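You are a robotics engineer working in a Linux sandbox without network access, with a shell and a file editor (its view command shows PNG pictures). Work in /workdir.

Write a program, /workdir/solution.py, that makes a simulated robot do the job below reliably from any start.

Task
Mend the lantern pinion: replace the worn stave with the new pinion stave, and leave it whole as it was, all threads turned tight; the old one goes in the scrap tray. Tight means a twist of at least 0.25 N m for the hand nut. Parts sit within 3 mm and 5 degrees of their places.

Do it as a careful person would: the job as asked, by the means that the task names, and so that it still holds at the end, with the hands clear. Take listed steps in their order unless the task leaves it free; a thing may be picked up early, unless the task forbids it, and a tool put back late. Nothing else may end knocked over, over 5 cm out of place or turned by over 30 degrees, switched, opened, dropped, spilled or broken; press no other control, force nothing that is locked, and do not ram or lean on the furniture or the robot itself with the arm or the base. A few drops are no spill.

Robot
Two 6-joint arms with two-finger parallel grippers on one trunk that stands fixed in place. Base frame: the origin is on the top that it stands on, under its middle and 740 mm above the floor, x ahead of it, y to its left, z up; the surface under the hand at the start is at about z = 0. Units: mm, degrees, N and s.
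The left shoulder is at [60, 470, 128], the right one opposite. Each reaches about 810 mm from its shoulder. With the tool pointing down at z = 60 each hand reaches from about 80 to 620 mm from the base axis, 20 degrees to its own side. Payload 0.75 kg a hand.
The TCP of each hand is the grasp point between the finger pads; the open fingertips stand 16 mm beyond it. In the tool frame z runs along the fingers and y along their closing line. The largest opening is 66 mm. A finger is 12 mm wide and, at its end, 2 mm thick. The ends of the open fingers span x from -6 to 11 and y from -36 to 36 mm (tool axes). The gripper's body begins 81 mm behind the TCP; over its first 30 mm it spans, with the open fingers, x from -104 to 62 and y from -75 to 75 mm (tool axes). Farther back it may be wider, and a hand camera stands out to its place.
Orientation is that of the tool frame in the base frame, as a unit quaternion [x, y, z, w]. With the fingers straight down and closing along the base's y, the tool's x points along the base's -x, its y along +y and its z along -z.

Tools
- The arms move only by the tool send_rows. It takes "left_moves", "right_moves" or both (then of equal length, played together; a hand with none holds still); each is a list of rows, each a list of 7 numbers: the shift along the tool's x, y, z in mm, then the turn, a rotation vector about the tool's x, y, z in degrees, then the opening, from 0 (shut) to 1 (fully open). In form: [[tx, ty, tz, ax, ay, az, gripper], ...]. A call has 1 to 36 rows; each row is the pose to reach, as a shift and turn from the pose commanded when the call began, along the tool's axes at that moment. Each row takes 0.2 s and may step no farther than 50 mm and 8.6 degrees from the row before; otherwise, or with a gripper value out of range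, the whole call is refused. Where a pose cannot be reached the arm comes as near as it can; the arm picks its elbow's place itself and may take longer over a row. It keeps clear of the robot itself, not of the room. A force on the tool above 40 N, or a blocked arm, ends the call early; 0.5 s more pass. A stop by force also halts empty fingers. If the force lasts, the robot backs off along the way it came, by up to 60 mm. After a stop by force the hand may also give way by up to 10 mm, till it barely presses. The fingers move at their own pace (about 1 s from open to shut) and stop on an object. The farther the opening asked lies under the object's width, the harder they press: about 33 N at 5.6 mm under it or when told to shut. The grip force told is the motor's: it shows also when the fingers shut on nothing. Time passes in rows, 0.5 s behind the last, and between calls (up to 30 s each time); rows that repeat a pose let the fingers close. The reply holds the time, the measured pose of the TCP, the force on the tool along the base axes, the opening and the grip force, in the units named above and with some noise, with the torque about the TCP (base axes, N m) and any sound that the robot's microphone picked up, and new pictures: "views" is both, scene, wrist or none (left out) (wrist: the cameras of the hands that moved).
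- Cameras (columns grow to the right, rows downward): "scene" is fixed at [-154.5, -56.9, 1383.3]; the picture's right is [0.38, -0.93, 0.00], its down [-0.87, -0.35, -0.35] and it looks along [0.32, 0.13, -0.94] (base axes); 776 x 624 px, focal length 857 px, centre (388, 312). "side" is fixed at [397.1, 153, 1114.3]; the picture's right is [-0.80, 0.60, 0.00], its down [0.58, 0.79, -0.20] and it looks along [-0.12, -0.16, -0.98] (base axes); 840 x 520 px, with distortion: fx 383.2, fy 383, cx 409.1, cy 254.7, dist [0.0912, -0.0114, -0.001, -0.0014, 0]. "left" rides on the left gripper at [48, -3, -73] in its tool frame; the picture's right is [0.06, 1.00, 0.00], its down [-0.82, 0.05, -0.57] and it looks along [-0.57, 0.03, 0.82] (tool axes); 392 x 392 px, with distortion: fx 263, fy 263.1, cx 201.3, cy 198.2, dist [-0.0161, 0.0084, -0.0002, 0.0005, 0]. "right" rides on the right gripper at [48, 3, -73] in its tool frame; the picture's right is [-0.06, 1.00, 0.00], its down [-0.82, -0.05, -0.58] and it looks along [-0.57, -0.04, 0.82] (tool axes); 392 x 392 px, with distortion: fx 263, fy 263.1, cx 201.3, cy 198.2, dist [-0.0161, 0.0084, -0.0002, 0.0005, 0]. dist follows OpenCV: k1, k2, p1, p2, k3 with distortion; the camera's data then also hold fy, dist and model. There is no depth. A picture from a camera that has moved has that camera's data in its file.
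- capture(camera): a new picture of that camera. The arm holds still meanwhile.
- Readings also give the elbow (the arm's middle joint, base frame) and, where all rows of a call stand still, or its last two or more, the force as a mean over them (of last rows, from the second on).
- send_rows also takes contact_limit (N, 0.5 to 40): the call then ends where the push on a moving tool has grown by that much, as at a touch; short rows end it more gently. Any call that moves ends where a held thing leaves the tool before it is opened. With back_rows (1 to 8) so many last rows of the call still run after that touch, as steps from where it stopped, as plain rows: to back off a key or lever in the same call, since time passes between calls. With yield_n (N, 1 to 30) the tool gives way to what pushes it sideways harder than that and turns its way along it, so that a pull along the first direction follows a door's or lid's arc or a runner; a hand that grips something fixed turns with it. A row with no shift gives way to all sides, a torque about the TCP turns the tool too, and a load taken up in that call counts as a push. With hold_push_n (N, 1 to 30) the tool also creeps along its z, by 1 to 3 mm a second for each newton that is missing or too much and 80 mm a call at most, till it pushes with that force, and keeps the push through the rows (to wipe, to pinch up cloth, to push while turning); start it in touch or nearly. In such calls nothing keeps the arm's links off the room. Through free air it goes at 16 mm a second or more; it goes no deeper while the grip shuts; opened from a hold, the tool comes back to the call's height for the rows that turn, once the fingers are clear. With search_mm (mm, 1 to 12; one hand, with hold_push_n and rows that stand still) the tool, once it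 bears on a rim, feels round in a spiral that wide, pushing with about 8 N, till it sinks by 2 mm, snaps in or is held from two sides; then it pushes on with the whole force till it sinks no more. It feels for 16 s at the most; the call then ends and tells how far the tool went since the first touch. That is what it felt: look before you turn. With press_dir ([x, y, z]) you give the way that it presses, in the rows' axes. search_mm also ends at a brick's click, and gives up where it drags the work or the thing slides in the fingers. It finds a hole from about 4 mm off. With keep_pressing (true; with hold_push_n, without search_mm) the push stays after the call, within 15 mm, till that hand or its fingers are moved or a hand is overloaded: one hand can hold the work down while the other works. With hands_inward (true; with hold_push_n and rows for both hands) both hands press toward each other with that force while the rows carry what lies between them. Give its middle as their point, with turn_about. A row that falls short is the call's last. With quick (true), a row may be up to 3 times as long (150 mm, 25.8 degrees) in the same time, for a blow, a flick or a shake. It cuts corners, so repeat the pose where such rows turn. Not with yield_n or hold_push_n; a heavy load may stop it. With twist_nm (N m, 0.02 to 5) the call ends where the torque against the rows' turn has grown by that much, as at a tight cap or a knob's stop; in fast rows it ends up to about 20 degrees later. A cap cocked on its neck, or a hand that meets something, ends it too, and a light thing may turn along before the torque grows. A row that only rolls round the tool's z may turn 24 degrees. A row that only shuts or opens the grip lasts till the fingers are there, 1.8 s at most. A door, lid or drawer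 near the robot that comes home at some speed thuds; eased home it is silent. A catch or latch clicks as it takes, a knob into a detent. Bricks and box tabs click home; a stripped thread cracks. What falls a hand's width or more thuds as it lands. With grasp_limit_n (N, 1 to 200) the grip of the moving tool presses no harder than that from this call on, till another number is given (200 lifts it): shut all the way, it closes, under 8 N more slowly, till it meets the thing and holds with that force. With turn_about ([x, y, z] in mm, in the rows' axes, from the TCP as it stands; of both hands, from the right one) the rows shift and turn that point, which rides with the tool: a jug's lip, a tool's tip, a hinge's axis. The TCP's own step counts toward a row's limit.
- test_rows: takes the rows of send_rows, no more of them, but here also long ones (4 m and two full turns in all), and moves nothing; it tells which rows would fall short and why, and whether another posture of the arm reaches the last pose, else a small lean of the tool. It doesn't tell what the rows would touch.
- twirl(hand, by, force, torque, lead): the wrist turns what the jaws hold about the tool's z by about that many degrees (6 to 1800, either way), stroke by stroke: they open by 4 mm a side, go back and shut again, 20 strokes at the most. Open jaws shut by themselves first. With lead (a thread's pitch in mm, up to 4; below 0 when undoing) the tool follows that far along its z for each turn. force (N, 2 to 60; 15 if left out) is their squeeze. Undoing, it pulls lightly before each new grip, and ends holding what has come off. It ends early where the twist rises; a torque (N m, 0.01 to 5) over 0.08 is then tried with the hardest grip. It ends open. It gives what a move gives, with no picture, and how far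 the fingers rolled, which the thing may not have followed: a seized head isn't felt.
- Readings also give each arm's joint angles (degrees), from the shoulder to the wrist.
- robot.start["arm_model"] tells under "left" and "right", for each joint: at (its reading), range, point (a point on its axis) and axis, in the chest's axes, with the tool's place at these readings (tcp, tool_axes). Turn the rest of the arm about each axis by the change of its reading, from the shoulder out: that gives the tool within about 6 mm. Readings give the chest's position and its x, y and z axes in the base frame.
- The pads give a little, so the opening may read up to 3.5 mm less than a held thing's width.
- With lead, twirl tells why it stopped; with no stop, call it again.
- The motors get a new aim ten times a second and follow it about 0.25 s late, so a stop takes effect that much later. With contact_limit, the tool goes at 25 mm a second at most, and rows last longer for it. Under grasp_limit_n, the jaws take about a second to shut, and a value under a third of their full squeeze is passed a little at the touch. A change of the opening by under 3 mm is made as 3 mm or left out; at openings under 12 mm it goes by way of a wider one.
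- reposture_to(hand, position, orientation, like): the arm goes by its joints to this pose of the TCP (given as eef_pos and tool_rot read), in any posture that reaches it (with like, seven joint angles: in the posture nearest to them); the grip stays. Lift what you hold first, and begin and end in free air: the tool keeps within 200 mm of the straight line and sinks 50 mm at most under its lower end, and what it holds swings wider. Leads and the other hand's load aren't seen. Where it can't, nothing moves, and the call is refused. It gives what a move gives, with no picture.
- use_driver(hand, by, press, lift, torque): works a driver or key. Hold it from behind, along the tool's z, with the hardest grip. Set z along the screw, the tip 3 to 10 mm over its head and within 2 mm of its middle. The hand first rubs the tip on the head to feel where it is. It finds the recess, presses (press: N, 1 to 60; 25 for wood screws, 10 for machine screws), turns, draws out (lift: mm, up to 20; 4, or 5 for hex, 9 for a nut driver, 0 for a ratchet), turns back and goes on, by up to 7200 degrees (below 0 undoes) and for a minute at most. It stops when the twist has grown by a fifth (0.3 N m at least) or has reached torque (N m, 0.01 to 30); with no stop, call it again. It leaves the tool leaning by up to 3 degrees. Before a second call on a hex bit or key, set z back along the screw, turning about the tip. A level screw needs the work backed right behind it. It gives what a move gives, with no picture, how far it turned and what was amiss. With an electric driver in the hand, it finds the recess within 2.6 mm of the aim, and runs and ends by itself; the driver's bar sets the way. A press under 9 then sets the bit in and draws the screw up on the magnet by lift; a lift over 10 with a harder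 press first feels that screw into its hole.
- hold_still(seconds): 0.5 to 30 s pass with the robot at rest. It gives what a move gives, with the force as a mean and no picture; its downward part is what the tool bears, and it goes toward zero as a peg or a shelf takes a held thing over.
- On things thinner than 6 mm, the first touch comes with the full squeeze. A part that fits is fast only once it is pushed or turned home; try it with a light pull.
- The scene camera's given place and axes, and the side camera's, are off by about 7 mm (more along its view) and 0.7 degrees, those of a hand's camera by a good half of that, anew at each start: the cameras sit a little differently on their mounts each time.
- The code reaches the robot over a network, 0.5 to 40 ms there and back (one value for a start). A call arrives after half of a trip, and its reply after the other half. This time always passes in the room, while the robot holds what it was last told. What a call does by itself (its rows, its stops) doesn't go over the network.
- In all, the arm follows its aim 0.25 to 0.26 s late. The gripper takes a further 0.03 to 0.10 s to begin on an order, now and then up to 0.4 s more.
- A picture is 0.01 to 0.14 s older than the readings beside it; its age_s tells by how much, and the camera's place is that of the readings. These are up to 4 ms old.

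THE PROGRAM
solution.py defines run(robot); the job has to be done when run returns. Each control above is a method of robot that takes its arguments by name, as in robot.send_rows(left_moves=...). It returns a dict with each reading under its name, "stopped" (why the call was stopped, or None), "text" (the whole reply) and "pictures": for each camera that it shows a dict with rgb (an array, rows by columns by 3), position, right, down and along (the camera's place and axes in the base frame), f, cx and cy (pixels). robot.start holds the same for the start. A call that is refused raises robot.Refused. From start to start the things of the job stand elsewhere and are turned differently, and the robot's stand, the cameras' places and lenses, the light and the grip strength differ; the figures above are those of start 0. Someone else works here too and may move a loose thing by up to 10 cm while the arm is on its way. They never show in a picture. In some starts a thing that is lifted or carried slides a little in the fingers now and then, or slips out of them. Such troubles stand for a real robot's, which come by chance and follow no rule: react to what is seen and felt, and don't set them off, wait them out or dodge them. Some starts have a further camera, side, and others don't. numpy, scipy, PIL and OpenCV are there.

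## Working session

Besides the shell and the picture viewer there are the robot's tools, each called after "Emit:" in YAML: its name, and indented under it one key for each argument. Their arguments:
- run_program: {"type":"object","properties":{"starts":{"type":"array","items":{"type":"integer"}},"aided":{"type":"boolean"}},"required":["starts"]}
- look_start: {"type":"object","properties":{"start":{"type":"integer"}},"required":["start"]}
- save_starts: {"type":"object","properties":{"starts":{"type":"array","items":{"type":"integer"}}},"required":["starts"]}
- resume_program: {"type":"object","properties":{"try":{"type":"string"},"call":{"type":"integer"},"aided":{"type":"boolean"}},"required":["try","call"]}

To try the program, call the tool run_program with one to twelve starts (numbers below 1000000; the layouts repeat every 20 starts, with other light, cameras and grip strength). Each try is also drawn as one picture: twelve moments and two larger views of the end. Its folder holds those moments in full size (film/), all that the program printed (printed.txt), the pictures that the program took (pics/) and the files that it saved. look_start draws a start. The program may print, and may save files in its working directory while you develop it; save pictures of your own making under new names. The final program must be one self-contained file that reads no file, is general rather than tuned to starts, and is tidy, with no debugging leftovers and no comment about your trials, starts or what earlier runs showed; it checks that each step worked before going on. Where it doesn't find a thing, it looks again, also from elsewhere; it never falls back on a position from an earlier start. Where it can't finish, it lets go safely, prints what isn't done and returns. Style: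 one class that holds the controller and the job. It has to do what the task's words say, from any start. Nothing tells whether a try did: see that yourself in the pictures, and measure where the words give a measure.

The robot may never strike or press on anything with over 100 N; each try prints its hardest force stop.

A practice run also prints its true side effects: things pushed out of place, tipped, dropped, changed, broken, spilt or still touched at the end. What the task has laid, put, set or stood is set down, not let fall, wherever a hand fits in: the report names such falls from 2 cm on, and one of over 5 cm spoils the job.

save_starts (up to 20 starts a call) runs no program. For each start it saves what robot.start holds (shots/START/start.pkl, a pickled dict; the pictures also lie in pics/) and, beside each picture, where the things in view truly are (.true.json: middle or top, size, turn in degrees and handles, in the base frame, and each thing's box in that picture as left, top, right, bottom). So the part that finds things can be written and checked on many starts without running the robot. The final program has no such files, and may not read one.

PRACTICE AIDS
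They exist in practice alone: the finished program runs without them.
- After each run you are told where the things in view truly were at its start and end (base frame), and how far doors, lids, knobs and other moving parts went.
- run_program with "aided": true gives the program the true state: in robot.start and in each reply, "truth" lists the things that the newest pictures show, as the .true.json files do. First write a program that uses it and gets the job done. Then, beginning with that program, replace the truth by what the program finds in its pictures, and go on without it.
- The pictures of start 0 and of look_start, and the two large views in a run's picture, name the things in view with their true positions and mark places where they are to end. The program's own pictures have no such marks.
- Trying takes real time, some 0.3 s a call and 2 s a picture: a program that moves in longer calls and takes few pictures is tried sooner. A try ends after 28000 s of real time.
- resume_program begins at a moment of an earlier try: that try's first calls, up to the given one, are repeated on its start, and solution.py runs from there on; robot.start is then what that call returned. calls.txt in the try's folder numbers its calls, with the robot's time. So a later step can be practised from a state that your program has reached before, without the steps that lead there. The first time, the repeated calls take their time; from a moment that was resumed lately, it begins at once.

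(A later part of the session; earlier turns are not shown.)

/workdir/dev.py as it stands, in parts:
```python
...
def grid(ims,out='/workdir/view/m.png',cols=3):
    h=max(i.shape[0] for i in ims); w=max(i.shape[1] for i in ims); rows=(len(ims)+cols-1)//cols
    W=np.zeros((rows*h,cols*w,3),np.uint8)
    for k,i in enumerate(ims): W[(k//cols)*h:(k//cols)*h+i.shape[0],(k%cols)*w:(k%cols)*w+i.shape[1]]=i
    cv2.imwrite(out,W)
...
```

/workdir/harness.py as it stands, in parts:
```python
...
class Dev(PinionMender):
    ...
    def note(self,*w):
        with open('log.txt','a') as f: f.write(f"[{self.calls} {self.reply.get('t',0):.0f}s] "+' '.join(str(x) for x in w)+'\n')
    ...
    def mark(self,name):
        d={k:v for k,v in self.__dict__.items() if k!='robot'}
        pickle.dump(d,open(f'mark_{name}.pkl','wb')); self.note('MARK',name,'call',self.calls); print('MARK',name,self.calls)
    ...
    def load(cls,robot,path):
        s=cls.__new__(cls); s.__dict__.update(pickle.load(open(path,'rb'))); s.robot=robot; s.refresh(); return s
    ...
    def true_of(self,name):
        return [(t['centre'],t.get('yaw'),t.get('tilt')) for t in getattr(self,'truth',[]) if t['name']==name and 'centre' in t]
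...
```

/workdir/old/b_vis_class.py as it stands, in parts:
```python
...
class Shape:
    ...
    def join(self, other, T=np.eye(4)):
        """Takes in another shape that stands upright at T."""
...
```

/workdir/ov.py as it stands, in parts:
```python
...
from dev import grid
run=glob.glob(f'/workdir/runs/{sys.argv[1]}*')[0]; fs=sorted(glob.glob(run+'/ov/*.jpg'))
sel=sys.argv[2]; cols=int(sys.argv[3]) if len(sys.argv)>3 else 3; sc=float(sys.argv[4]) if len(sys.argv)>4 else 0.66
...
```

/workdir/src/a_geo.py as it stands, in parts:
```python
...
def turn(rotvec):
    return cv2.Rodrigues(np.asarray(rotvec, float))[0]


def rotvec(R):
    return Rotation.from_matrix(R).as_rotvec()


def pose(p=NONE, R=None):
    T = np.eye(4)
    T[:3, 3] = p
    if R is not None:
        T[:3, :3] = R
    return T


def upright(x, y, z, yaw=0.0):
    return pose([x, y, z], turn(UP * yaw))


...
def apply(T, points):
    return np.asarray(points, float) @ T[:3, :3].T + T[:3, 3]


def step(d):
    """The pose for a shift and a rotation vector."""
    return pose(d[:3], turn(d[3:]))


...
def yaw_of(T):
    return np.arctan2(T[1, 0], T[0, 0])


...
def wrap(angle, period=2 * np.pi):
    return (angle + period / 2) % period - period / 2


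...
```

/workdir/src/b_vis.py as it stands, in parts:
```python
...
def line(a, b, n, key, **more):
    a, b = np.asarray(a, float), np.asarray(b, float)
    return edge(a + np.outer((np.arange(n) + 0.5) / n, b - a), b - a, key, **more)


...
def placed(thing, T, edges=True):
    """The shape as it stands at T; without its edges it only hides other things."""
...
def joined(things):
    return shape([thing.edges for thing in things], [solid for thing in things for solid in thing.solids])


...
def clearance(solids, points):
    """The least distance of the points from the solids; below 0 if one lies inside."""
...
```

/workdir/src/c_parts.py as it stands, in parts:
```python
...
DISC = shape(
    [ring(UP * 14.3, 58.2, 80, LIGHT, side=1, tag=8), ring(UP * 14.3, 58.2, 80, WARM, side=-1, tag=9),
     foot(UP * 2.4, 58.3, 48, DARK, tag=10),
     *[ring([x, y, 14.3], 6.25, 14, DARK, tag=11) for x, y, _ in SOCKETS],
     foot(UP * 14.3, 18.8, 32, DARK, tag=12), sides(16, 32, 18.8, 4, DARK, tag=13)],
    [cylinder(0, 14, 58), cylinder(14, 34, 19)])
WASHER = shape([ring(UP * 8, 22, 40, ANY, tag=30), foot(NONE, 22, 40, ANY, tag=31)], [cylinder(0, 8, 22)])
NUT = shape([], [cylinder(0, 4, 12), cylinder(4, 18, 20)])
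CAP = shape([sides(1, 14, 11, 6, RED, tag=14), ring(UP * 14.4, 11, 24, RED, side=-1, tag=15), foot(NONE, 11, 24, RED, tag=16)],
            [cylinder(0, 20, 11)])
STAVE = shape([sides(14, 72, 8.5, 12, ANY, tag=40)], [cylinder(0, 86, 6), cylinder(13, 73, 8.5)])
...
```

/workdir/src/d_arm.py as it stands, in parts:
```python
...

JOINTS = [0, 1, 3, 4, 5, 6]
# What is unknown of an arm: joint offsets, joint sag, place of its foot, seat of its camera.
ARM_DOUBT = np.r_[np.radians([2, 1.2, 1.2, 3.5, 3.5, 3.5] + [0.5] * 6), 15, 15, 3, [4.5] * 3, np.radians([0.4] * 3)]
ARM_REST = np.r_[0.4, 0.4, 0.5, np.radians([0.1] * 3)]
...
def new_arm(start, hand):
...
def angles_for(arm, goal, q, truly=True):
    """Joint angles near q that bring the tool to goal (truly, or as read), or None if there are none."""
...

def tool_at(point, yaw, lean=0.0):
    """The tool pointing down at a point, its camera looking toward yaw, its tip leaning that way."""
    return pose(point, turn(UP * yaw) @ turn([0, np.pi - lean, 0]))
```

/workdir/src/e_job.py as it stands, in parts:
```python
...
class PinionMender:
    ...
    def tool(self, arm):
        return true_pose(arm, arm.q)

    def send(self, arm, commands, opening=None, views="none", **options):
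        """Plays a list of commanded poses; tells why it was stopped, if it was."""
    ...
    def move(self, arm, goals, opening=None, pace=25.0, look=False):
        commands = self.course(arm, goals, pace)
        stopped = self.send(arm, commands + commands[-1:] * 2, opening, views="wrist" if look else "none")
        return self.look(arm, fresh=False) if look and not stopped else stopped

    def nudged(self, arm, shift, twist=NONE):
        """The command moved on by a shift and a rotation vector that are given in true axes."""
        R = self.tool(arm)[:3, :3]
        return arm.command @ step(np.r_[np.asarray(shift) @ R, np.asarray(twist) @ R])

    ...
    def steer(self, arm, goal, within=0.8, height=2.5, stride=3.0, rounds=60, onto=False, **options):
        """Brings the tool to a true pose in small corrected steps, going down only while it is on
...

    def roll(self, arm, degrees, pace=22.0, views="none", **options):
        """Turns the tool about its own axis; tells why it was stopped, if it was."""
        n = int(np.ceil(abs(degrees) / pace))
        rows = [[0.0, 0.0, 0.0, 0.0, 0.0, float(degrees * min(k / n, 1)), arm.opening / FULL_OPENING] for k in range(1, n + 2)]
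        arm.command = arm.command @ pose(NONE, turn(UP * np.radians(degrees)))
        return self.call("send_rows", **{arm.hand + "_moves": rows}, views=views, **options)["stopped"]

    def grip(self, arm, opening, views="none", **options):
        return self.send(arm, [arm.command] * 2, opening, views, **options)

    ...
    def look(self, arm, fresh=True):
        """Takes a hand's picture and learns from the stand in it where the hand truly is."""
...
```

```bash
cd /workdir; grep -v "  steer\|look" runs/011_start0/log.txt | cut -c1-260
```

```text
[127 123s] begin tool [289.5 -40.4 200.7] yaw 61.8 roll -0.5 w 54.4 0.1 F [-6.4 -9.4 -6.2] M [-0.02, -0.06, -0.02] [([290.0, -40.0, 185.0], -90.0, 0)]
[129 127s] back tool [290.3 -38.8 200.6] yaw -89.7 roll 150.9 w 54.4 0.0 F [3.  6.3 3.5] M [-0.12, 0.15, 0.07] [([290.0, -40.0, 185.0], -90.0, 0)]
[132 129s] steered tool [290.3 -39.1 197.9] yaw -89.8 roll 151.0 w 54.4 0.0 F [ 8.8 15.1  7.5] M [-0.3, 0.24, 0.01] [([290.0, -40.0, 185.0], -90.0, 0)]
[133 130s] shut tool [290.  -39.2 197.8] yaw -89.8 roll 151.0 w 34.0 32.5 F [ 4.8 10.6  3.4] M [-0.4, -0.1, -0.04] [([290.0, -40.0, 185.0], -90.0, 0)]
[134 131s] slow tool [290.  -39.1 197.8] yaw -88.5 roll 149.7 w 34.0 33.2 F [ 8.3 17.9 10.9] M [-0.45, 0.37, -0.24] [([290.0, -40.0, 185.0], -90.0, 0)]
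[135 132s] slow tool [290.  -39.2 197.8] yaw -86.7 roll 147.9 w 34.0 33.1 F [11.2 20.3 11.1] M [-0.42, 0.42, -0.21] [([290.0, -40.0, 185.0], -90.0, 0)]
[136 133s] slow tool [290.  -39.3 197.9] yaw -84.4 roll 145.6 w 34.0 33.1 F [1.2 3.6 0.2] M [0.19, -0.35, -0.19] [([290.0, -40.0, 185.0], -90.0, 0)]
[137 134s] slow tool [289.8 -39.3 197.9] yaw -82.3 roll 143.5 w 34.0 33.1 F [ 5.6 13.   5.1] M [-0.34, 0.29, -0.16] [([290.0, -40.0, 185.0], -90.0, 0)]
[138 135s] slow tool [289.8 -39.2 197.9] yaw -80.2 roll 141.4 w 34.0 33.1 F [ 6.5 12.3  4.8] M [-0.45, 0.43, -0.16] [([290.0, -40.0, 185.0], -90.0, 0)]
[139 136s] slow tool [289.8 -39.2 197.9] yaw -78.4 roll 139.6 w 34.0 32.8 F [ 9.2 18.7 10.9] M [-0.52, 0.43, -0.15] [([290.0, -40.0, 185.0], -90.0, 0)]
[140 137s] slow tool [289.8 -39.2 197.9] yaw -76.2 roll 137.4 w 34.0 33.4 F [ 5.8 12.9  5. ] M [-0.46, 0.45, -0.14] [([290.0, -40.0, 185.0], -90.0, 0)]
[141 138s] slow tool [289.7 -39.2 197.9] yaw -74.3 roll 135.5 w 34.0 33.3 F [ 4.9 12.3  5.5] M [-0.48, 0.43, -0.11] [([290.0, -40.0, 185.0], -90.0, 0)]
[142 141s] stroke tool [290.7 -39.8 199.1] yaw -150.3 roll -148.6 w 33.9 32.3 F [ 8.6 16.4  8.5] M [-0.37, 0.35, -0.11] [([290.0, -40.0, 186.0], -150.0, 0)]
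[143 143s] open tool [290.7 -39.7 199.1] yaw -150.2 roll -148.7 w 55.9 0.2 F [-1.6 -2.  -1.6] M [-0.03, -0.02, -0.05] [([290.0, -40.0, 186.0], -150.0, 0)]
[144 147s] back tool [290.3 -40.5 196.7] yaw -89.5 roll 150.6 w 55.9 0.0 F [ 5.7 11.   5.2] M [-0.32, 0.21, 0.05] [([290.0, -40.0, 186.0], -150.0, 0)]
[144 147s] steered tool [290.3 -40.5 196.7] yaw -89.5 roll 150.6 w 55.9 0.0 F [ 5.7 11.   5.2] M [-0.32, 0.21, 0.05] [([290.0, -40.0, 186.0], -150.0, 0)]
[144 147s] MARK str0 call 144
[145 148s] shut tool [290.  -40.6 196.8] yaw -89.8 roll 150.9 w 33.9 33.3 F [ 2.   1.3 -0.2] M [0.1, 0.32, 0.07] [([290.0, -40.0, 186.0], -150.0, 0)]
[146 152s] stroke tool [289.6 -40.4 198. ] yaw -150.0 roll -148.9 w 33.9 33.1 F [3.6 7.8 3.4] M [0.12, 0.2, -0.08] [([290.0, -40.0, 188.0], 150.0, 0)]
[148 155s] open tool [289.6 -40.4 198.1] yaw -149.9 roll -149.0 w 55.9 0.0 F [-1.2 -2.4 -1.8] M [0.01, -0.06, 0.0] [([290.0, -40.0, 188.0], 150.0, 0)]
[149 158s] back tool [290.2 -41.4 199.7] yaw -89.6 roll 150.6 w 55.9 0.1 F [-3.4 -7.1 -4.4] M [-0.03, 0.08, 0.03] [([290.0, -40.0, 188.0], 150.0, 0)]
[151 160s] steered tool [290.5 -40.8 200.7] yaw -89.7 roll 150.8 w 55.9 0.1 F [ -8.3 -15.8  -8.5] M [0.16, -0.03, 0.02] [([290.0, -40.0, 188.0], 150.0, 0)]
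[151 160s] MARK str1 call 151
[152 161s] shut tool [290.1 -40.4 201.2] yaw -89.8 roll 150.9 w 33.9 33.2 F [-1.9 -5.1 -0.3] M [0.1, -0.03, 0.02] [([290.0, -40.0, 188.0], 150.0, 0)]
[153 165s] stroke tool [289.7 -40.2 202.3] yaw -150.2 roll -148.7 w 33.9 32.5 F [ -6.1 -10.2   0.4] M [0.52, 0.02, -0.04] [([290.0, -40.0, 189.0], 89.0, 0)]
[155 168s] open tool [289.8 -40.1 202.4] yaw -150.2 roll -148.7 w 55.9 0.0 F [-1.6 -2.5 -1.8] M [-0.01, -0.1, -0.03] [([290.0, -40.0, 189.0], 90.0, 0)]
[156 171s] back tool [290.6 -39.6 201.4] yaw -89.8 roll 150.9 w 55.9 0.0 F [3.2 4.8 2.6] M [-0.11, 0.03, 0.0] [([290.0, -40.0, 189.0], 90.0, 0)]
[156 171s] steered tool [290.6 -39.6 201.4] yaw -89.8 roll 150.9 w 55.9 0.0 F [3.2 4.8 2.6] M [-0.11, 0.03, 0.0] [([290.0, -40.0, 189.0], 90.0, 0)]
[156 171s] MARK str2 call 156
[157 173s] shut tool [290.3 -39.6 201.3] yaw -89.8 roll 150.9 w 33.9 32.9 F [ 6.4 11.4  9.4] M [-0.41, 0.2, 0.01] [([290.0, -40.0, 189.0], 90.0, 0)]
[158 176s] stroke tool [290.5 -39.9 202.5] yaw -150.5 roll -148.4 w 33.9 33.4 F [3.8 3.7 6.8] M [-0.2, 0.52, -0.05] [([290.0, -40.0, 191.0], 29.0, 0)]
[160 179s] open tool [290.5 -39.9 202.7] yaw -150.5 roll -148.4 w 55.9 0.0 F [-1.4 -3.2 -1. ] M [0.03, -0.06, -0.03] [([290.0, -40.0, 191.0], 29.0, 0)]
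[161 183s] back tool [290.3 -39.6 202.5] yaw -89.8 roll 150.9 w 55.9 0.0 F [-0.2  0.1  0.2] M [-0.08, -0.05, 0.03] [([290.0, -40.0, 191.0], 29.0, 0)]
[161 183s] steered tool [290.3 -39.6 202.5] yaw -89.8 roll 150.9 w 55.9 0.0 F [-0.2  0.1  0.2] M [-0.08, -0.05, 0.03] [([290.0, -40.0, 191.0], 29.0, 0)]
[161 183s] MARK str3 call 161
[162 184s] shut tool [290.2 -39.7 202.5] yaw -89.8 roll 150.9 w 33.9 32.9 F [3.9 8.3 9. ] M [-0.46, 0.14, -0.02] [([290.0, -40.0, 191.0], 29.0, 0)]
[163 188s] stroke tool [290.2 -39.9 203.8] yaw -150.2 roll -148.7 w 33.9 32.8 F [2.  3.1 5.7] M [0.06, 0.24, -0.07] [([290.0, -40.0, 192.0], -31.0, 0)]
[165 191s] open tool [290.2 -39.9 203.9] yaw -150.2 roll -148.7 w 55.9 0.0 F [-1.6 -2.5 -2.6] M [0.02, -0.11, -0.01] [([290.0, -40.0, 192.0], -31.0, 0)]
[166 195s] back tool [290.3 -39.7 202.9] yaw -89.9 roll 151.0 w 55.9 0.0 F [-4.1 -8.2 -4. ] M [-0.01, -0.05, 0.01] [([290.0, -40.0, 192.0], -31.0, 0)]
[166 195s] steered tool [290.3 -39.7 202.9] yaw -89.9 roll 151.0 w 55.9 0.0 F [-4.1 -8.2 -4. ] M [-0.01, -0.05, 0.01] [([290.0, -40.0, 192.0], -31.0, 0)]
[166 195s] MARK str4 call 166
[167 196s] shut tool [290.  -39.7 202.9] yaw -89.9 roll 151.1 w 33.9 32.7 F [ 3.7  7.  10.3] M [-0.45, 0.17, 0.03] [([290.0, -40.0, 192.0], -31.0, 0)]
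[168 200s] stroke tool [290.1 -39.9 203.9] yaw -150.2 roll -148.7 w 33.9 33.2 F [ -8.3 -15.1  -2.8] M [0.61, -0.07, -0.04] [([290.0, -40.0, 194.0], -90.0, 0)]
[170 203s] open tool [290.1 -39.9 204. ] yaw -150.0 roll -148.8 w 55.9 0.1 F [-2.1 -3.  -2.3] M [0.01, -0.11, 0.0] [([290.0, -40.0, 194.0], -90.0, 0)]
[171 206s] back tool [290.1 -39.5 203.6] yaw -89.3 roll 150.5 w 55.9 0.1 F [2.4 6.5 5.6] M [-0.34, 0.08, 0.05] [([290.0, -40.0, 194.0], -90.0, 0)]
[173 208s] steered tool [290.1 -40.6 207. ] yaw -89.8 roll 150.9 w 55.9 0.0 F [-10.4 -20.9 -10. ] M [0.32, -0.29, -0.01] [([290.0, -40.0, 194.0], -90.0, 0)]
[173 208s] MARK str5 call 173
[174 209s] shut tool [290.1 -40.4 207.1] yaw -89.8 roll 151.0 w 33.9 33.0 F [-10.4 -20.4  -4.7] M [0.51, -0.33, 0.0] [([290.0, -40.0, 194.0], -90.0, 0)]
[175 213s] stroke tool [289.6 -40.2 208.2] yaw -150.4 roll -148.4 w 33.9 33.0 F [2.3 3.6 7.7] M [0.11, 0.26, -0.12] [([290.0, -40.0, 195.0], -151.0, 0)]
[177 216s] open tool [289.6 -40.2 208.3] yaw -150.3 roll -148.5 w 55.9 0.1 F [-3.  -4.7 -2.1] M [0.01, -0.09, -0.01] [([290.0, -40.0, 195.0], -151.0, 0)]
[178 219s] back tool [290.3 -40.  206.5] yaw -89.7 roll 150.8 w 55.9 0.1 F [ -6.1 -13.2  -6.2] M [0.32, -0.15, 0.04] [([290.0, -40.0, 195.0], -151.0, 0)]
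[178 219s] steered tool [290.3 -40.  206.5] yaw -89.7 roll 150.8 w 55.9 0.1 F [ -6.1 -13.2  -6.2] M [0.32, -0.15, 0.04] [([290.0, -40.0, 195.0], -151.0, 0)]
[178 219s] MARK str6 call 178
[179 221s] shut tool [290.  -39.9 206.7] yaw -89.7 roll 150.9 w 33.9 33.2 F [ -5.6 -11.9   0.3] M [0.23, -0.52, -0.01] [([290.0, -40.0, 195.0], -151.0, 0)]
[180 224s] stroke tool [290.  -40.  207.3] yaw -149.7 roll -149.0 w 33.9 32.8 F [ -6.1 -10.5   0.3] M [0.25, -0.06, -0.02] [([290.0, -40.0, 196.0], 149.0, 1)]
```

```bash
cd /workdir; cat > big.py <<'E'
import sys,glob,pickle,cv2,numpy as np
from dev import grid
# raw crops: big.py RUN calls x0,y0,x1,y1 scale cols [gamma]
run=glob.glob(f'/workdir/runs/{sys.argv[1]}*')[0]; ims=[]
c=[int(v) for v in sys.argv[3].split(',')]; sc=float(sys.argv[4]); g=float(sys.argv[6]) if len(sys.argv)>6 else 1
for k in sys.argv[2].split(','):
    for f in sorted(glob.glob(f'{run}/ov/{int(k):04d}_*.pkl')):
        rgb=pickle.load(open(f,'rb'))[0]['rgb'][c[1]:c[3],c[0]:c[2],::-1]
        im=cv2.resize((255*(rgb/255.)**g).astype(np.uint8),None,fx=sc,fy=sc,interpolation=cv2.INTER_CUBIC); cv2.putText(im,k,(4,14),0,0.5,(0,255,255),1); ims.append(im)
grid(ims,cols=int(sys.argv[5]))
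E
python big.py 011 147,164,181 150,190,250,330 4 3 0.7; cp view/m.png view/a.png;  python big.py 011 129,178,180 110,70,300,260 2.4 3 0.7; python -c "
import cv2; from dev import grid
grid([cv2.imread('view/a.png'),cv2.imread('view/m.png')],cols=1)"
```

```text
(no output)
```

View /workdir/view/m.png

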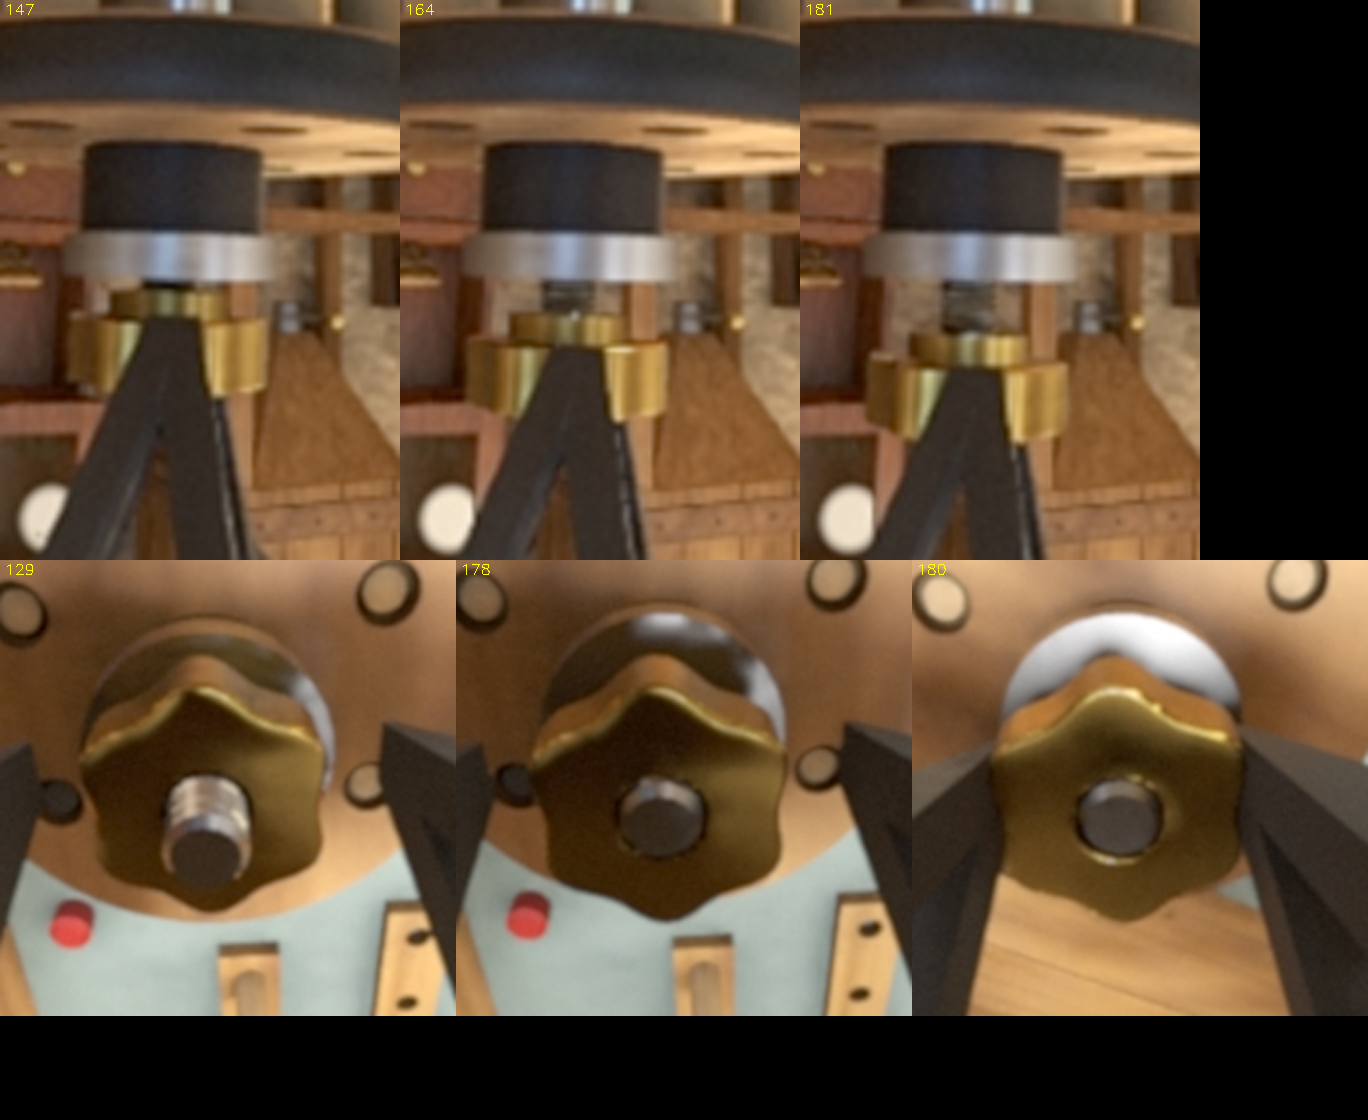

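```bash
cd /workdir; cat > solution.py <<'E'
import sys; sys.path.insert(0,'/workdir')
from harness import *
def run(robot):
    s=Dev.load(robot,'/workdir/runs/011_start0/mark_str5.pkl'); W=s.stand; P=s.parts
    arm,obs=s.arms['right'],s.arms['left']; C=W[:3,3]
    def yaw(): T=s.tool(arm); return np.arctan2(-T[1,0],-T[0,0])
    def st(tag): s.note(tag,'tool',s.tool(arm)[:3,3].round(1),'yaw',np.degrees(yaw()).round(1),'roll',np.degrees(arm.q[5]).round(1),'w',arm.width,arm.squeeze,'F',arm.force,'M',s.reply['right_moment'],s.true_of('hand nut'))
    def pull():
        z0=s.tool(arm)[2,3]; c0=arm.command.copy()
        for k in range(6):
            s.send(arm,[s.nudged(arm,UP*2)]); st('pull')
            if s.tool(arm)[2,3]-z0>5: s.look(obs); st('FREE'); return True
        s.send(arm,[c0]); st('eased'); return False
    for k in range(6):
        s.grip(arm,0); st('shut')
        free=False
        for h in range(2):
            s.roll(arm,-150,views='wrist'); st('stroke')
            free=pull()
            if free: break
        if free: break
        s.grip(arm,56); s.roll(arm,300,views='wrist'); s.look(arm,False); st('back')
        z=s.true_of('hand nut')[0][0][2]+11
        s.steer(arm,tool_at(C+UP*z,np.radians(-90))); st('steered')
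    s.mark('free')
    s.note(s.steer(arm,tool_at(C+UP*242,yaw()))); s.look(arm); s.look(obs); st('up'); s.mark('up')
E
```

```text
(no output)
```

Emit:
resume_program:
  try: "011_start0"
  call: 173
  aided: true

```text
start 0: the program ran to its end; ended at 247 s after 40 calls; force stops 0; side effects: pinion nut is still touched; picture: runs/012_start0/film.png
truly, at the start (base frame, mm): pinion stave middle [300.0, -245.0, 55.0], turned -90.0 degrees; pinion stave middle [290.0, -81.0, 104.0], turned -90.0 degrees; pinion stave middle [326.0, -60.0, 104.0], turned -90.0 degrees; pinion stave middle [326.0, -19.0, 104.0], turned -90.0 degrees; pinion stave middle [290.0, 1.0, 104.0], turned -90.0 degrees; pinion stave middle [255.0, -19.0, 104.0], turned -90.0 degrees; top disc middle [290.0, -40.0, 151.0], turned -90.0 degrees; thick washer middle [290.0, -40.0, 172.0], turned -90.0 degrees; hand nut middle [290.0, -40.0, 185.0], turned -90.0 degrees; thread cap middle [290.0, -40.0, 206.0], turned -90.0 degrees; worn stave middle [255.0, -60.0, 104.0], turned -90.0 degrees; scrap tray top [260.0, 230.0, 16.0], turned -90.0 degrees; pinion stand middle [290.0, -40.0, 109.0], turned -90.0 degrees; pinion repair board middle [345.0, -40.0, 12.0], turned -90.0 degrees; scrap tray middle [260.0, 230.0, 28.0], turned -90.0 degrees
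truly, at the end (base frame, mm): pinion stave middle [300.0, -245.0, 55.0], turned -90.0 degrees; pinion stave middle [290.0, -81.0, 104.0], turned -90.0 degrees; pinion stave middle [325.0, -61.0, 104.0], turned -90.0 degrees; pinion stave middle [325.0, -20.0, 104.0], turned -90.0 degrees; pinion stave middle [290.0, 1.0, 104.0], turned -90.0 degrees; pinion stave middle [254.0, -20.0, 104.0], turned -90.0 degrees; top disc middle [290.0, -40.0, 151.0], turned -90.0 degrees; thick washer middle [290.0, -40.0, 172.0], turned -90.0 degrees; hand nut middle [290.0, -40.0, 233.0], turned -1.0 degrees; thread cap middle [208.0, -202.0, 22.0], turned -91.0 degrees; worn stave middle [254.0, -61.0, 104.0], turned -90.0 degrees; scrap tray top [260.0, 230.0, 16.0], turned -90.0 degrees; pinion stand middle [290.0, -40.0, 109.0], turned -90.0 degrees; scrap tray middle [260.0, 230.0, 28.0], turned -90.0 degrees; pinion repair board middle [345.0, -40.0, 12.0], turned -90.0 degrees; pinion leaflet middle [643.0, 222.0, 133.0], turned -90.0 degrees
MARK free 201
MARK up 213
```

```bash
cd /workdir; grep -v "look" runs/012_start0/log.txt | cut -c1-220
```

```text
[174 209s] shut tool [290.  -40.5 207. ] yaw -89.8 roll 151.0 w 33.9 33.1 F [-10.7 -21.   -5.4] M [0.51, -0.32, 0.06] [([290.0, -40.0, 194.0], -90.0, 0)]
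[175 211s] stroke tool [290.2 -39.9 208. ] yaw 59.6 roll 1.6 w 33.9 32.7 F [ -6.  -10.5  -0.6] M [0.57, 0.19, -0.1] [([290.0, -40.0, 194.0], 59.0, 0)]
[176 212s] pull tool [290.2 -39.9 208. ] yaw 59.6 roll 1.5 w 33.9 33.4 F [ -8.5 -16.3  -6.5] M [0.66, 0.01, -0.04] [([290.0, -40.0, 194.0], 59.0, 0)]
[177 213s] pull tool [290.2 -39.8 208. ] yaw 59.7 roll 1.5 w 33.9 33.2 F [-11.  -20.   -9.3] M [0.66, -0.12, -0.04] [([290.0, -40.0, 194.0], 59.0, 0)]
[178 214s] pull tool [290.2 -39.8 208. ] yaw 59.7 roll 1.5 w 33.9 33.0 F [-11.6 -20.5 -11.2] M [0.67, -0.21, -0.06] [([290.0, -40.0, 194.0], 59.0, 0)]
[179 214s] pull tool [290.2 -39.8 208. ] yaw 59.7 roll 1.5 w 33.9 33.4 F [-11.4 -21.1 -13.8] M [0.64, -0.23, -0.05] [([290.0, -40.0, 194.0], 59.0, 0)]
[180 215s] pull tool [290.2 -39.7 208. ] yaw 59.7 roll 1.5 w 33.9 33.1 F [-12.4 -21.1 -15. ] M [0.62, -0.23, -0.05] [([290.0, -40.0, 194.0], 59.0, 0)]
[181 216s] pull tool [290.3 -39.7 208. ] yaw 59.7 roll 1.5 w 33.9 33.3 F [-12.4 -23.1 -18.6] M [0.65, -0.23, -0.06] [([290.0, -40.0, 194.0], 59.0, 0)]
[182 216s] eased tool [290.3 -39.8 207.9] yaw 59.7 roll 1.5 w 33.9 33.1 F [ 9.4 15.1 17.1] M [-0.52, 0.45, -0.04] [([290.0, -40.0, 194.0], 59.0, 0)]
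[183 219s] stroke tool [289.5 -40.2 208.2] yaw -150.2 roll -148.5 w 33.9 32.9 F [ 6.9 12.6 15.8] M [-0.25, 0.51, -0.12] [([290.0, -40.0, 195.0], -151.0, 0)]
[184 219s] pull tool [289.5 -40.3 208.3] yaw -150.2 roll -148.6 w 33.9 33.0 F [0.1 0.9 4.8] M [-0.03, 0.28, -0.06] [([290.0, -40.0, 195.0], -151.0, 0)]
[185 220s] pull tool [289.5 -40.3 208.3] yaw -150.2 roll -148.6 w 33.9 33.1 F [ -7.1 -14.1  -9.3] M [0.5, 0.03, -0.05] [([290.0, -40.0, 195.0], -151.0, 0)]
[186 221s] pull tool [289.5 -40.2 208.3] yaw -150.2 roll -148.6 w 33.9 33.2 F [-11.1 -21.2 -15.9] M [0.71, -0.04, -0.1] [([290.0, -40.0, 195.0], -151.0, 0)]
[187 222s] pull tool [289.5 -40.2 208.4] yaw -150.2 roll -148.6 w 33.9 33.3 F [-11.9 -21.6 -18.3] M [0.71, -0.06, -0.06] [([290.0, -40.0, 195.0], -151.0, 0)]
[188 222s] pull tool [289.5 -40.1 208.4] yaw -150.2 roll -148.6 w 33.9 33.1 F [-12.7 -23.7 -19.9] M [0.71, -0.02, -0.05] [([290.0, -40.0, 195.0], -151.0, 0)]
[189 223s] pull tool [289.5 -40.  208.4] yaw -150.1 roll -148.6 w 33.9 33.0 F [-12.4 -23.1 -22.7] M [0.73, -0.06, -0.09] [([290.0, -40.0, 195.0], -151.0, 0)]
[190 224s] eased tool [289.5 -40.2 208.3] yaw -150.1 roll -148.6 w 33.9 32.6 F [ 7.8 16.8 15.3] M [-0.58, 0.29, -0.07] [([290.0, -40.0, 195.0], -151.0, 0)]
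[192 229s] back tool [290.4 -38.3 208.1] yaw -89.6 roll 150.9 w 55.9 0.0 F [2.6 5.2 5.9] M [-0.3, 0.18, -0.01] [([290.0, -40.0, 195.0], -150.0, 0)]
[192 229s]   steer [-0.4 -1.7 -2.1] [-0.5  0.5 -0.3] [2.6 5.2 5.9]
[193 230s]   steer [-0.2 -1.   0.7] [-0.2  0.3 -0.3] [ 7.2 13.   7.9]
[194 231s]   steer [ 0.1 -0.4  2.4] [-0.   0.2 -0.3] [ 6.9 14.9  6.9]
[194 231s] steered tool [289.9 -39.6 203.6] yaw -89.7 roll 150.9 w 55.9 0.0 F [ 6.9 14.9  6.9] M [-0.31, 0.2, -0.02] [([290.0, -40.0, 195.0], -150.0, 0)]
[195 232s] shut tool [290.2 -40.  203.6] yaw -89.7 roll 150.8 w 33.9 33.0 F [-1.  -0.4  0.2] M [0.13, -0.2, 0.0] [([290.0, -40.0, 195.0], -150.0, 0)]
[196 234s] stroke tool [289.9 -40.6 204.3] yaw 59.9 roll 1.2 w 33.9 33.2 F [3.  7.6 4. ] M [-0.25, 0.09, -0.01] [([290.0, -41.0, 196.0], -1.0, 0)]
[197 235s] pull tool [289.9 -40.6 204.3] yaw 59.9 roll 1.2 w 33.9 33.0 F [-0.9 -1.6 -1.8] M [0.09, -0.16, -0.05] [([290.0, -41.0, 196.0], -1.0, 0)]
[198 236s] pull tool [289.8 -40.7 204.4] yaw 59.9 roll 1.2 w 33.9 32.4 F [ -5.5 -10.5 -10.8] M [0.37, -0.3, -0.02] [([290.0, -41.0, 196.0], -1.0, 0)]
[199 236s] pull tool [289.5 -40.9 207.6] yaw 59.9 roll 1.2 w 33.9 33.2 F [ -8.6 -14.6 -11.4] M [0.31, -0.22, 0.04] [([290.0, -41.0, 196.0], -1.0, 0)]
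[200 237s] pull tool [289.6 -41.1 211.2] yaw 59.9 roll 1.2 w 33.9 33.2 F [ -8.7 -16.  -11.1] M [0.34, -0.26, -0.01] [([290.0, -41.0, 196.0], -1.0, 0)]
[201 238s] FREE tool [289.6 -41.1 211.5] yaw 59.9 roll 1.2 w 33.9 32.8 F [ -7.6 -14.8 -12.2] M [0.34, -0.23, -0.03] [([289.0, -41.0, 203.0], -1.0, 0)]
[201 238s] MARK free call 201
[201 238s]   steer [ 0.4  1.1 30.5] [-0.3  0.1 -0. ] [ -7.6 -14.8 -12.2]
[202 239s]   steer [ 0.4  1.  24.6] [-0.6  0.2 -0. ] [-10.  -18.7 -11.9]
[203 240s]   steer [ 0.5  1.1 19.9] [-0.7  0.3 -0. ] [-11.7 -20.7 -12.6]
[204 240s]   steer [-1.   0.8 16.7] [-0.2  0.6  0. ] [-10.5 -22.8 -12.6]
[205 241s]   steer [-0.2  0.8 13.4] [-0.2  0.6  0.1] [-12.2 -22.2 -12.7]
[206 242s]   steer [-0.1  0.1 10.9] [-0.2  0.7  0.1] [-10.8 -22.6 -12.8]
[207 242s]   steer [0.  0.2 8. ] [-0.2  0.6  0. ] [-11.3 -22.  -13.7]
[208 243s]   steer [ 0.2 -0.8  4.8] [-0.3  0.6  0.1] [-11.2 -23.4 -14. ]
[209 244s]   steer [ 0.5 -0.3  4.7] [-0.1  0.5  0. ] [-10.8 -19.5 -12.9]
[210 245s]   steer [0.8 0.4 1.5] [-0.1  0.5  0. ] [-13.  -22.4 -14.6]
[211 245s]   steer [ 0.5 -0.1  0.4] [-0.1  0.6  0. ] [-12.  -23.6 -14.5]
[211 245s] True
[213 247s] up tool [289.6 -39.6 241.9] yaw 59.9 roll 1.4 w 33.9 32.6 F [-11.3 -21.3 -14. ] M [0.34, -0.14, 0.0] [([290.0, -40.0, 233.0], -1.0, 1)]
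[213 247s] MARK up call 213
```

```bash
cd /workdir; python - <<'E'
p='src/c_parts.py'; s=open(p).read()
s+='''

def hand_points(width):
    """Points all over the gripper at this opening, in the tool's frame."""
    points = []
    for back in (0, 4, 8, 13, 18, 24, 30, 38, 46, 54, 62, 70, 78, 86):
        xs = np.linspace(-2 - 0.37 * back, 8 + 0.24 * back, 3 + back // 12)
        ys = width / 2 + np.linspace(0.05 * back, 2.5 + 0.44 * back, 2 + back // 20)
        points += [[x, side * y, 16 - back] for x in xs for y in ys for side in (1, -1)]
    for low, high in (([-104, -75, -111], [62, 75, -81]), ([36, -24, -110], [84, 24, -62]), ([-45, -45, -230], [45, 45, -111])):
        grid = np.stack(np.meshgrid(*[np.linspace(a, b, 2 + (b - a) // 14) for a, b in zip(low, high)]), -1).reshape(-1, 3)
        points += list(grid[((grid == low) | (grid == high)).any(1)])
    return np.array(points, float)


# For each kind of part: its shape, the height of its foot in the pinion, the height over its foot at
# which it is gripped, its width in the fingers, and how wide they open for it.
KINDS = {
    "cap": Record(shape=CAP, seat=196.0, grip=9.0, width=20.5, opening=44.0),
    "nut": Record(shape=NUT, seat=176.0, grip=10.0, width=34.0, opening=56.0),
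    "washer": Record(shape=WASHER, seat=168.0, grip=7.5, width=43.0, opening=64.0),
    "disc": Record(shape=DISC, seat=134.0, grip=24.0, width=37.0, opening=58.0),
    "stave": Record(shape=STAVE, seat=61.0, grip=68.0, width=16.0, opening=32.0),
}
'''
open(p,'w').write(s)
p='src/d_arm.py'; s=open(p).read()
s=s[:s.index("def tool_at(")]+'''def tool_at(point, yaw, lean=0.0):
    """The tool with the middle of its pads at a point, its camera looking toward yaw, its tip leaning that way."""
    return pose(point, turn(UP * yaw) @ turn([0, np.pi - lean, 0])) @ pose(-PAD)


def heading(arm, point):
    return np.arctan2(point[1] - arm.points[0, 1], point[0] - arm.points[0, 0])


def raised(T, by):
    return pose(UP * by) @ T


def posture(arm, goal):
    """The plain posture, elbow up, for a true pose of the tool, or None if it is out of reach."""
    facing = heading(arm, apply(goal, UP * -200))
    roll = wrap(facing - np.arctan2(-goal[0, 1], goal[1, 1]))
    return angles_for(arm, goal, np.r_[facing, np.radians([20, 70, 0, 80]), np.clip(roll, -2.8, 2.8)])


def ease(arm, goal):
    """How many degrees the joints keep from their limits at a pose, the elbow from being straight."""
    q = posture(arm, goal)
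    if q is None:
        return -1.0
    return np.degrees(min((q - arm.range[:, 0]).min(), (arm.range[:, 1] - q).min(), q[2] - np.radians(14), q[4] - np.radians(15)))
'''
s=s.replace("JOINTS = [0, 1, 3, 4, 5, 6]\n","JOINTS = [0, 1, 3, 4, 5, 6]\nPAD = np.array([3.0, 0.0, 10.0])\n")
open(p,'w').write(s)
E
cat > t1.py <<'E'
from harness import *
S=pickle.load(open('shots/0/start.pkl','rb')); arm=new_arm(S,'right')
t=time.time()
for r in (250,350,444,487,514,560,612):
  for z in (25,140,186,222,245):
    o=[]
    for lean in (0,10,20,30,45):
        q=posture(arm,tool_at([60+r,-470,z],0,np.radians(lean)))
        o.append('      -      ' if q is None else '%4.0f%4.0f%4.0f '%tuple(np.degrees(q[[1,2,4]])))
    print(r,f'{z:3d}','|'.join(o))
print(time.time()-t)
E
python t1.py
```

```text
250  25   -6 137  49 | -12 145  38 | -18 152  26 | -22 159  13 | -22 170 -12 
250 140  -18 124  74 | -25 130  65 | -32 137  55 | -39 144  46 | -48 154  29 
250 186  -20 116  83 | -27 122  74 | -34 129  65 | -41 136  55 | -51 146  40 
250 222  -20 110  90 | -27 116  81 | -34 122  72 | -41 129  62 | -51 139  47 
250 245  -20 105  95 | -27 111  86 | -34 118  76 | -41 124  67 | -51 135  51 
350  25   10 116  54 |   5 125  41 |   0 133  27 |  -3 140  12 |  -3 151 -13 
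350 140    1 104  75 |  -6 112  63 | -12 120  51 | -17 129  39 | -23 140  18 
350 186   -1  97  84 |  -8 105  72 | -14 113  61 | -20 122  48 | -27 134  28 
350 222   -1  91  91 |  -8  99  79 | -15 107  68 | -21 116  55 | -29 128  36 
350 245   -1  86  95 |  -8  94  84 | -15 103  72 | -21 111  60 | -29 124  41 
444  25   25  93  62 |  19 103  48 |  15 112  33 |  12 120  18 |  11 132  -7 
444 140   18  80  81 |  11  91  68 |   5 101  54 |   0 110  40 |  -5 123  17 
444 186   17  73  90 |  10  84  76 |   3  94  62 |  -2 104  48 |  -9 118  26 
444 222   18  65  97 |  10  77  83 |   3  88  69 |  -3  98  55 | -10 112  33 
444 245   19  59 102 |  10  72  88 |   3  83  74 |  -3  94  59 | -11 109  38 
487  25   33  80  68 |  26  91  53 |  22 101  37 |  18 110  22 |  16 122  -3 
487 140   27  66  87 |  20  79  72 |  13  90  57 |   8 100  42 |   3 114  18 
487 186   27  57  96 |  19  71  80 |  12  83  65 |   6  94  50 |  -1 109  27 
487 222   29  47 104 |  19  63  87 |  11  77  72 |   5  88  57 |  -3 104  34 
487 245   32  38 110 |  20  57  92 |  12  72  76 |   5  84  61 |  -3 100  38 
514  25   38  70  72 |  31  83  56 |  26  94  40 |  22 104  24 |  20 116  -1 
514 140   34  55  91 |  25  70  75 |  18  83  59 |  13  94  44 |   7 108  20 
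514 186   35  43 101 |  25  61  84 |  17  75  68 |  11  87  52 |   4 103  28 
514 222   40  28 112 |  26  53  91 |  17  68  74 |  10  81  59 |   2  98  35 
514 245       -      |  28  45  97 |  18  63  79 |  10  77  63 |   2  94  39 
560  25   49  49  82 |  40  67  63 |  34  80  46 |  29  91  30 |  26 104   4 
560 140   54  17 108 |  37  51  83 |  28  68  65 |  21  81  48 |  15  97  23 
560 186       -      |  39  38  93 |  28  59  73 |  20  74  56 |  12  91  31 
560 222       -      |      -      |  29  50  81 |  20  67  63 |  11  86  38 
560 245       -      |      -      |  31  43  87 |  20  62  68 |  11  82  42 
612  25       -      |  55  39  76 |  45  60  55 |  39  74  37 |  34  90  11 
612 140       -      |      -      |  42  43  75 |  32  63  55 |  24  82  28 
612 186       -      |      -      |  46  27  87 |  32  54  64 |  22  76  36 
612 222       -      |      -      |      -      |  34  45  72 |  22  71  43 
612 245       -      |      -      |      -      |  36  36  78 |  22  66  47 
1.2484467029571533
```

```bash
cd /workdir; python - <<'E'
p='src/e_job.py'; s=open(p).read()
a=s.index("    def nudged("); b=s.index("    def roll(")
s=s[:a]+'''    def tip(self, arm):
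        """The point that is steered, in the tool's frame: the foot of what is held, else the pads."""
        return arm.held.in_hand[:3, 3] if arm.held else PAD

    def nudged(self, arm, shift, twist=NONE):
        """The command moved on by a shift, and a turn about the tip, that are given in true axes."""
        R, tip = self.tool(arm)[:3, :3], pose(self.tip(arm))
        return arm.command @ tip @ step(np.r_[np.asarray(shift) @ R, np.asarray(twist) @ R]) @ inv(tip)

    def miss(self, arm, goal):
        tool, tip = self.tool(arm), self.tip(arm)
        return apply(goal, tip) - apply(tool, tip), rotvec(goal[:3, :3] @ tool[:3, :3].T)

    def steer(self, arm, goal, within=0.8, height=2.5, stride=3.0, rounds=70, push=14.0, until=None, **options):
        """Brings the tool to a true pose in small corrected steps, going down only while it is on line.
        With until "above" or "below" it ends once it is past the goal's height that way. Tells whether
        it got there; it gives up after so many mm of push without progress."""
        stuck, last, tries = 0, None, 0
        for _ in range(rounds):
            shift, twist = self.miss(arm, goal)
            aside, askew = np.hypot(*shift[:2]), np.degrees(np.linalg.norm(twist))
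            self.note("  steer", shift.round(1), np.degrees(twist).round(1), arm.force)
            level = {None: abs(shift[2]) < height, "below": shift[2] > 0, "above": shift[2] < 0}[until]
            tries += level
            slack = 1 + 0.06 * tries
            if level and (until or aside < within * slack and askew < 1.2 * slack):
                return True
            if last is not None and last[1]:
                stuck = stuck + last[1] if abs(last[0] - shift[2]) < 0.25 else 0
            if stuck > push:
                return False
            rise = 0.0 if level else np.sign(shift[2]) * np.clip(0.4 * abs(shift[2]), 1.5 if until else 0.8, stride)
            if aside > 2.5 * within and rise < 0:
                rise = 0.0
            side = np.where(np.abs(shift[:2]) > 0.4 * within, 0.7 * shift[:2], 0)
            twist = np.where(np.abs(twist) > np.radians(0.7), 0.5 * twist, 0)
            last = shift[2], abs(rise)
            if self.send(arm, [self.nudged(arm, np.r_[np.clip(side, -8, 8), rise], np.clip(twist, -0.06, 0.06))], **options):
                return False
        return False

'''+s[b:]
s+='''
    # ------------------------------------------------------------ planning

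    def solids(self, without=()):
        known = [part for part in self.parts.values() if part.T is not None and not any(part is p for p in without)]
        return joined([placed(STAND, self.stand, False), placed(BOARD, self.stand, False)]
                      + [placed(part.shape, part.T, False) for part in known]).solids

    def plan_grip(self, arm, part, rises, yaws, leans, grip=None):
        """The best pose of the tool for gripping a part and lifting it by each of the rises."""
        point = apply(part.T, UP * (grip or part.grip))
        solids, hand, facing = self.solids([part]), hand_points(part.opening), heading(arm, point)
        options = []
        for yaw in yaws:
            for lean in leans:
                goal = tool_at(point, yaw, np.radians(lean))
                room = min(clearance(solids, apply(raised(goal, rise), hand)) for rise in rises)
                wish = abs(np.degrees(wrap(yaw - facing))) / 15 + abs(lean - leans[0]) / 8
                if room > 2.5:
                    options.append((min(room, 10) - wish, goal, room, np.degrees(wrap(yaw - facing)), lean))
        best, most = None, -np.inf
        for worth, goal, *about in sorted(options, key=lambda option: -option[0]):
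            if worth < most:
                break
            margin = min(ease(arm, raised(goal, rise)) for rise in (rises[0], rises[-1]))
            if margin > 4 and worth - max(0, 30 - margin) / 4 > most:
                best, most = goal, worth - max(0, 30 - margin) / 4
                self.note("grip option", part.name, np.round(about, 1), round(margin))
        return best
'''
open(p,'w').write(s)
E
cat > exp.py <<'E'
from harness import *
class X(Dev):
    def st(s,tag,arm,name=None): 
        s.note(tag,'tool',s.tool(arm)[:3,3].round(1),'w',arm.width,arm.squeeze,'F',arm.force,'held',(s.tool(arm)@arm.held.in_hand)[:3,3].round(1) if arm.held else None,s.true_of(name) if name else '')
    def add(s,name,kind,T,landmark=False):
        s.parts[name]=Record(name=name,kind=kind.upper(),T=T,home=T,landmark=landmark,in_hand=None,**vars(KINDS[kind])); return s.parts[name]
    def shut_on(s,arm,part):
        s.grip(arm,0); ih=inv(s.tool(arm))@part.T; ih[1,3]=0; part.in_hand=ih; part.T=None; arm.held=part
    def let_go(s,arm,opening):
        part=arm.held; T=s.tool(arm)@part.in_hand; s.grip(arm,opening); arm.held=None; part.T=upright(T[0,3],T[1,3],T[2,3],yaw_of(T))
    def lay_down(s,arm,p,name,obs=None):
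        part=arm.held; tool=s.tool(arm); T=tool@part.in_hand
        dy=heading(arm,p)-heading(arm,T[:3,3]); G=upright(p[0],p[1],12,yaw_of(T)+dy)@inv(part.in_hand)
        s.move(arm,[raised(G,215)],look=True); s.move(arm,[raised(G,30)],look=True)
        s.note(s.steer(arm,raised(G,-0.5),within=3,until='below',push=8)); s.look(arm); s.st('down',arm,name)
        s.let_go(arm,part.opening); part.T[2,3]=12; s.look(arm)
        s.move(arm,[raised(G,45)],look=True); s.note(s.true_of(name),part.T[:3,3]); s.move(arm,[raised(G,215)],look=True)
E
cat > solution.py <<'E'
import sys; sys.path.insert(0,'/workdir')
from exp import *
def run(robot):
    s=X.load(robot,'/workdir/runs/012_start0/mark_up.pkl'); W=s.stand; P=s.parts
    arm,obs=s.arms['right'],s.arms['left']; C=W[:3,3]
    print({k:(p.kind,None if p.T is None else p.T[:3,3],p.landmark) for k,p in P.items()})
    old=dict(P); P.clear()
    s.add('cap','cap',old['cap'].T).home=raised(W,196)
    s.add('disc','disc',raised(W,134),True); s.add('washer','washer',raised(W,168))
    for k in range(6): s.add('worn' if k==3 else f'stave{k}','stave',W@pose(SOCKETS[k]))
    s.add('new','stave',W@pose(HOLDER_HOLES[0]))
    nut=s.add('nut','nut',raised(W,176)); nut.in_hand=inv(s.tool(arm))@upright(290,-40,224,np.radians(89)); nut.in_hand[:2,3]=0; nut.T=None; arm.held=nut
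    s.lay_down(arm,C+[5,-135,0],'hand nut'); s.mark('nutdown')
    for name,full,p in(('washer','thick washer',C+[-70,-235,0]),('disc','top disc',C+[10,-370,0])):
        part=P[name]; y=heading(arm,C); top=214-part.seat
        G=s.plan_grip(arm,part,[0,top/2,top],y+np.radians([0,15,-15]),[20,10,30])
        s.move(arm,[raised(G,235-part.seat-part.grip+10)],opening=part.opening,look=True)
        s.move(arm,[raised(G,45 if name=='washer' else 70)],look=True)
        s.note(s.steer(arm,raised(G,12),within=1.5,height=4,stride=5)); s.look(arm)
        s.note(s.steer(arm,G,height=2)); s.look(arm); s.look(obs)
        s.shut_on(arm,part); s.look(arm); s.st('shut',arm,full); s.mark(name+'shut')
        s.note(s.steer(arm,raised(G,20),until='above')); s.look(arm); s.look(obs); s.st('lifted',arm,full)
        s.note(s.steer(arm,raised(G,top),until='above')); s.look(arm); s.look(obs); s.st('off',arm,full)
        s.lay_down(arm,p,full); s.mark(name+'down')
    s.look(obs)
E
```

```text
(no output)
```

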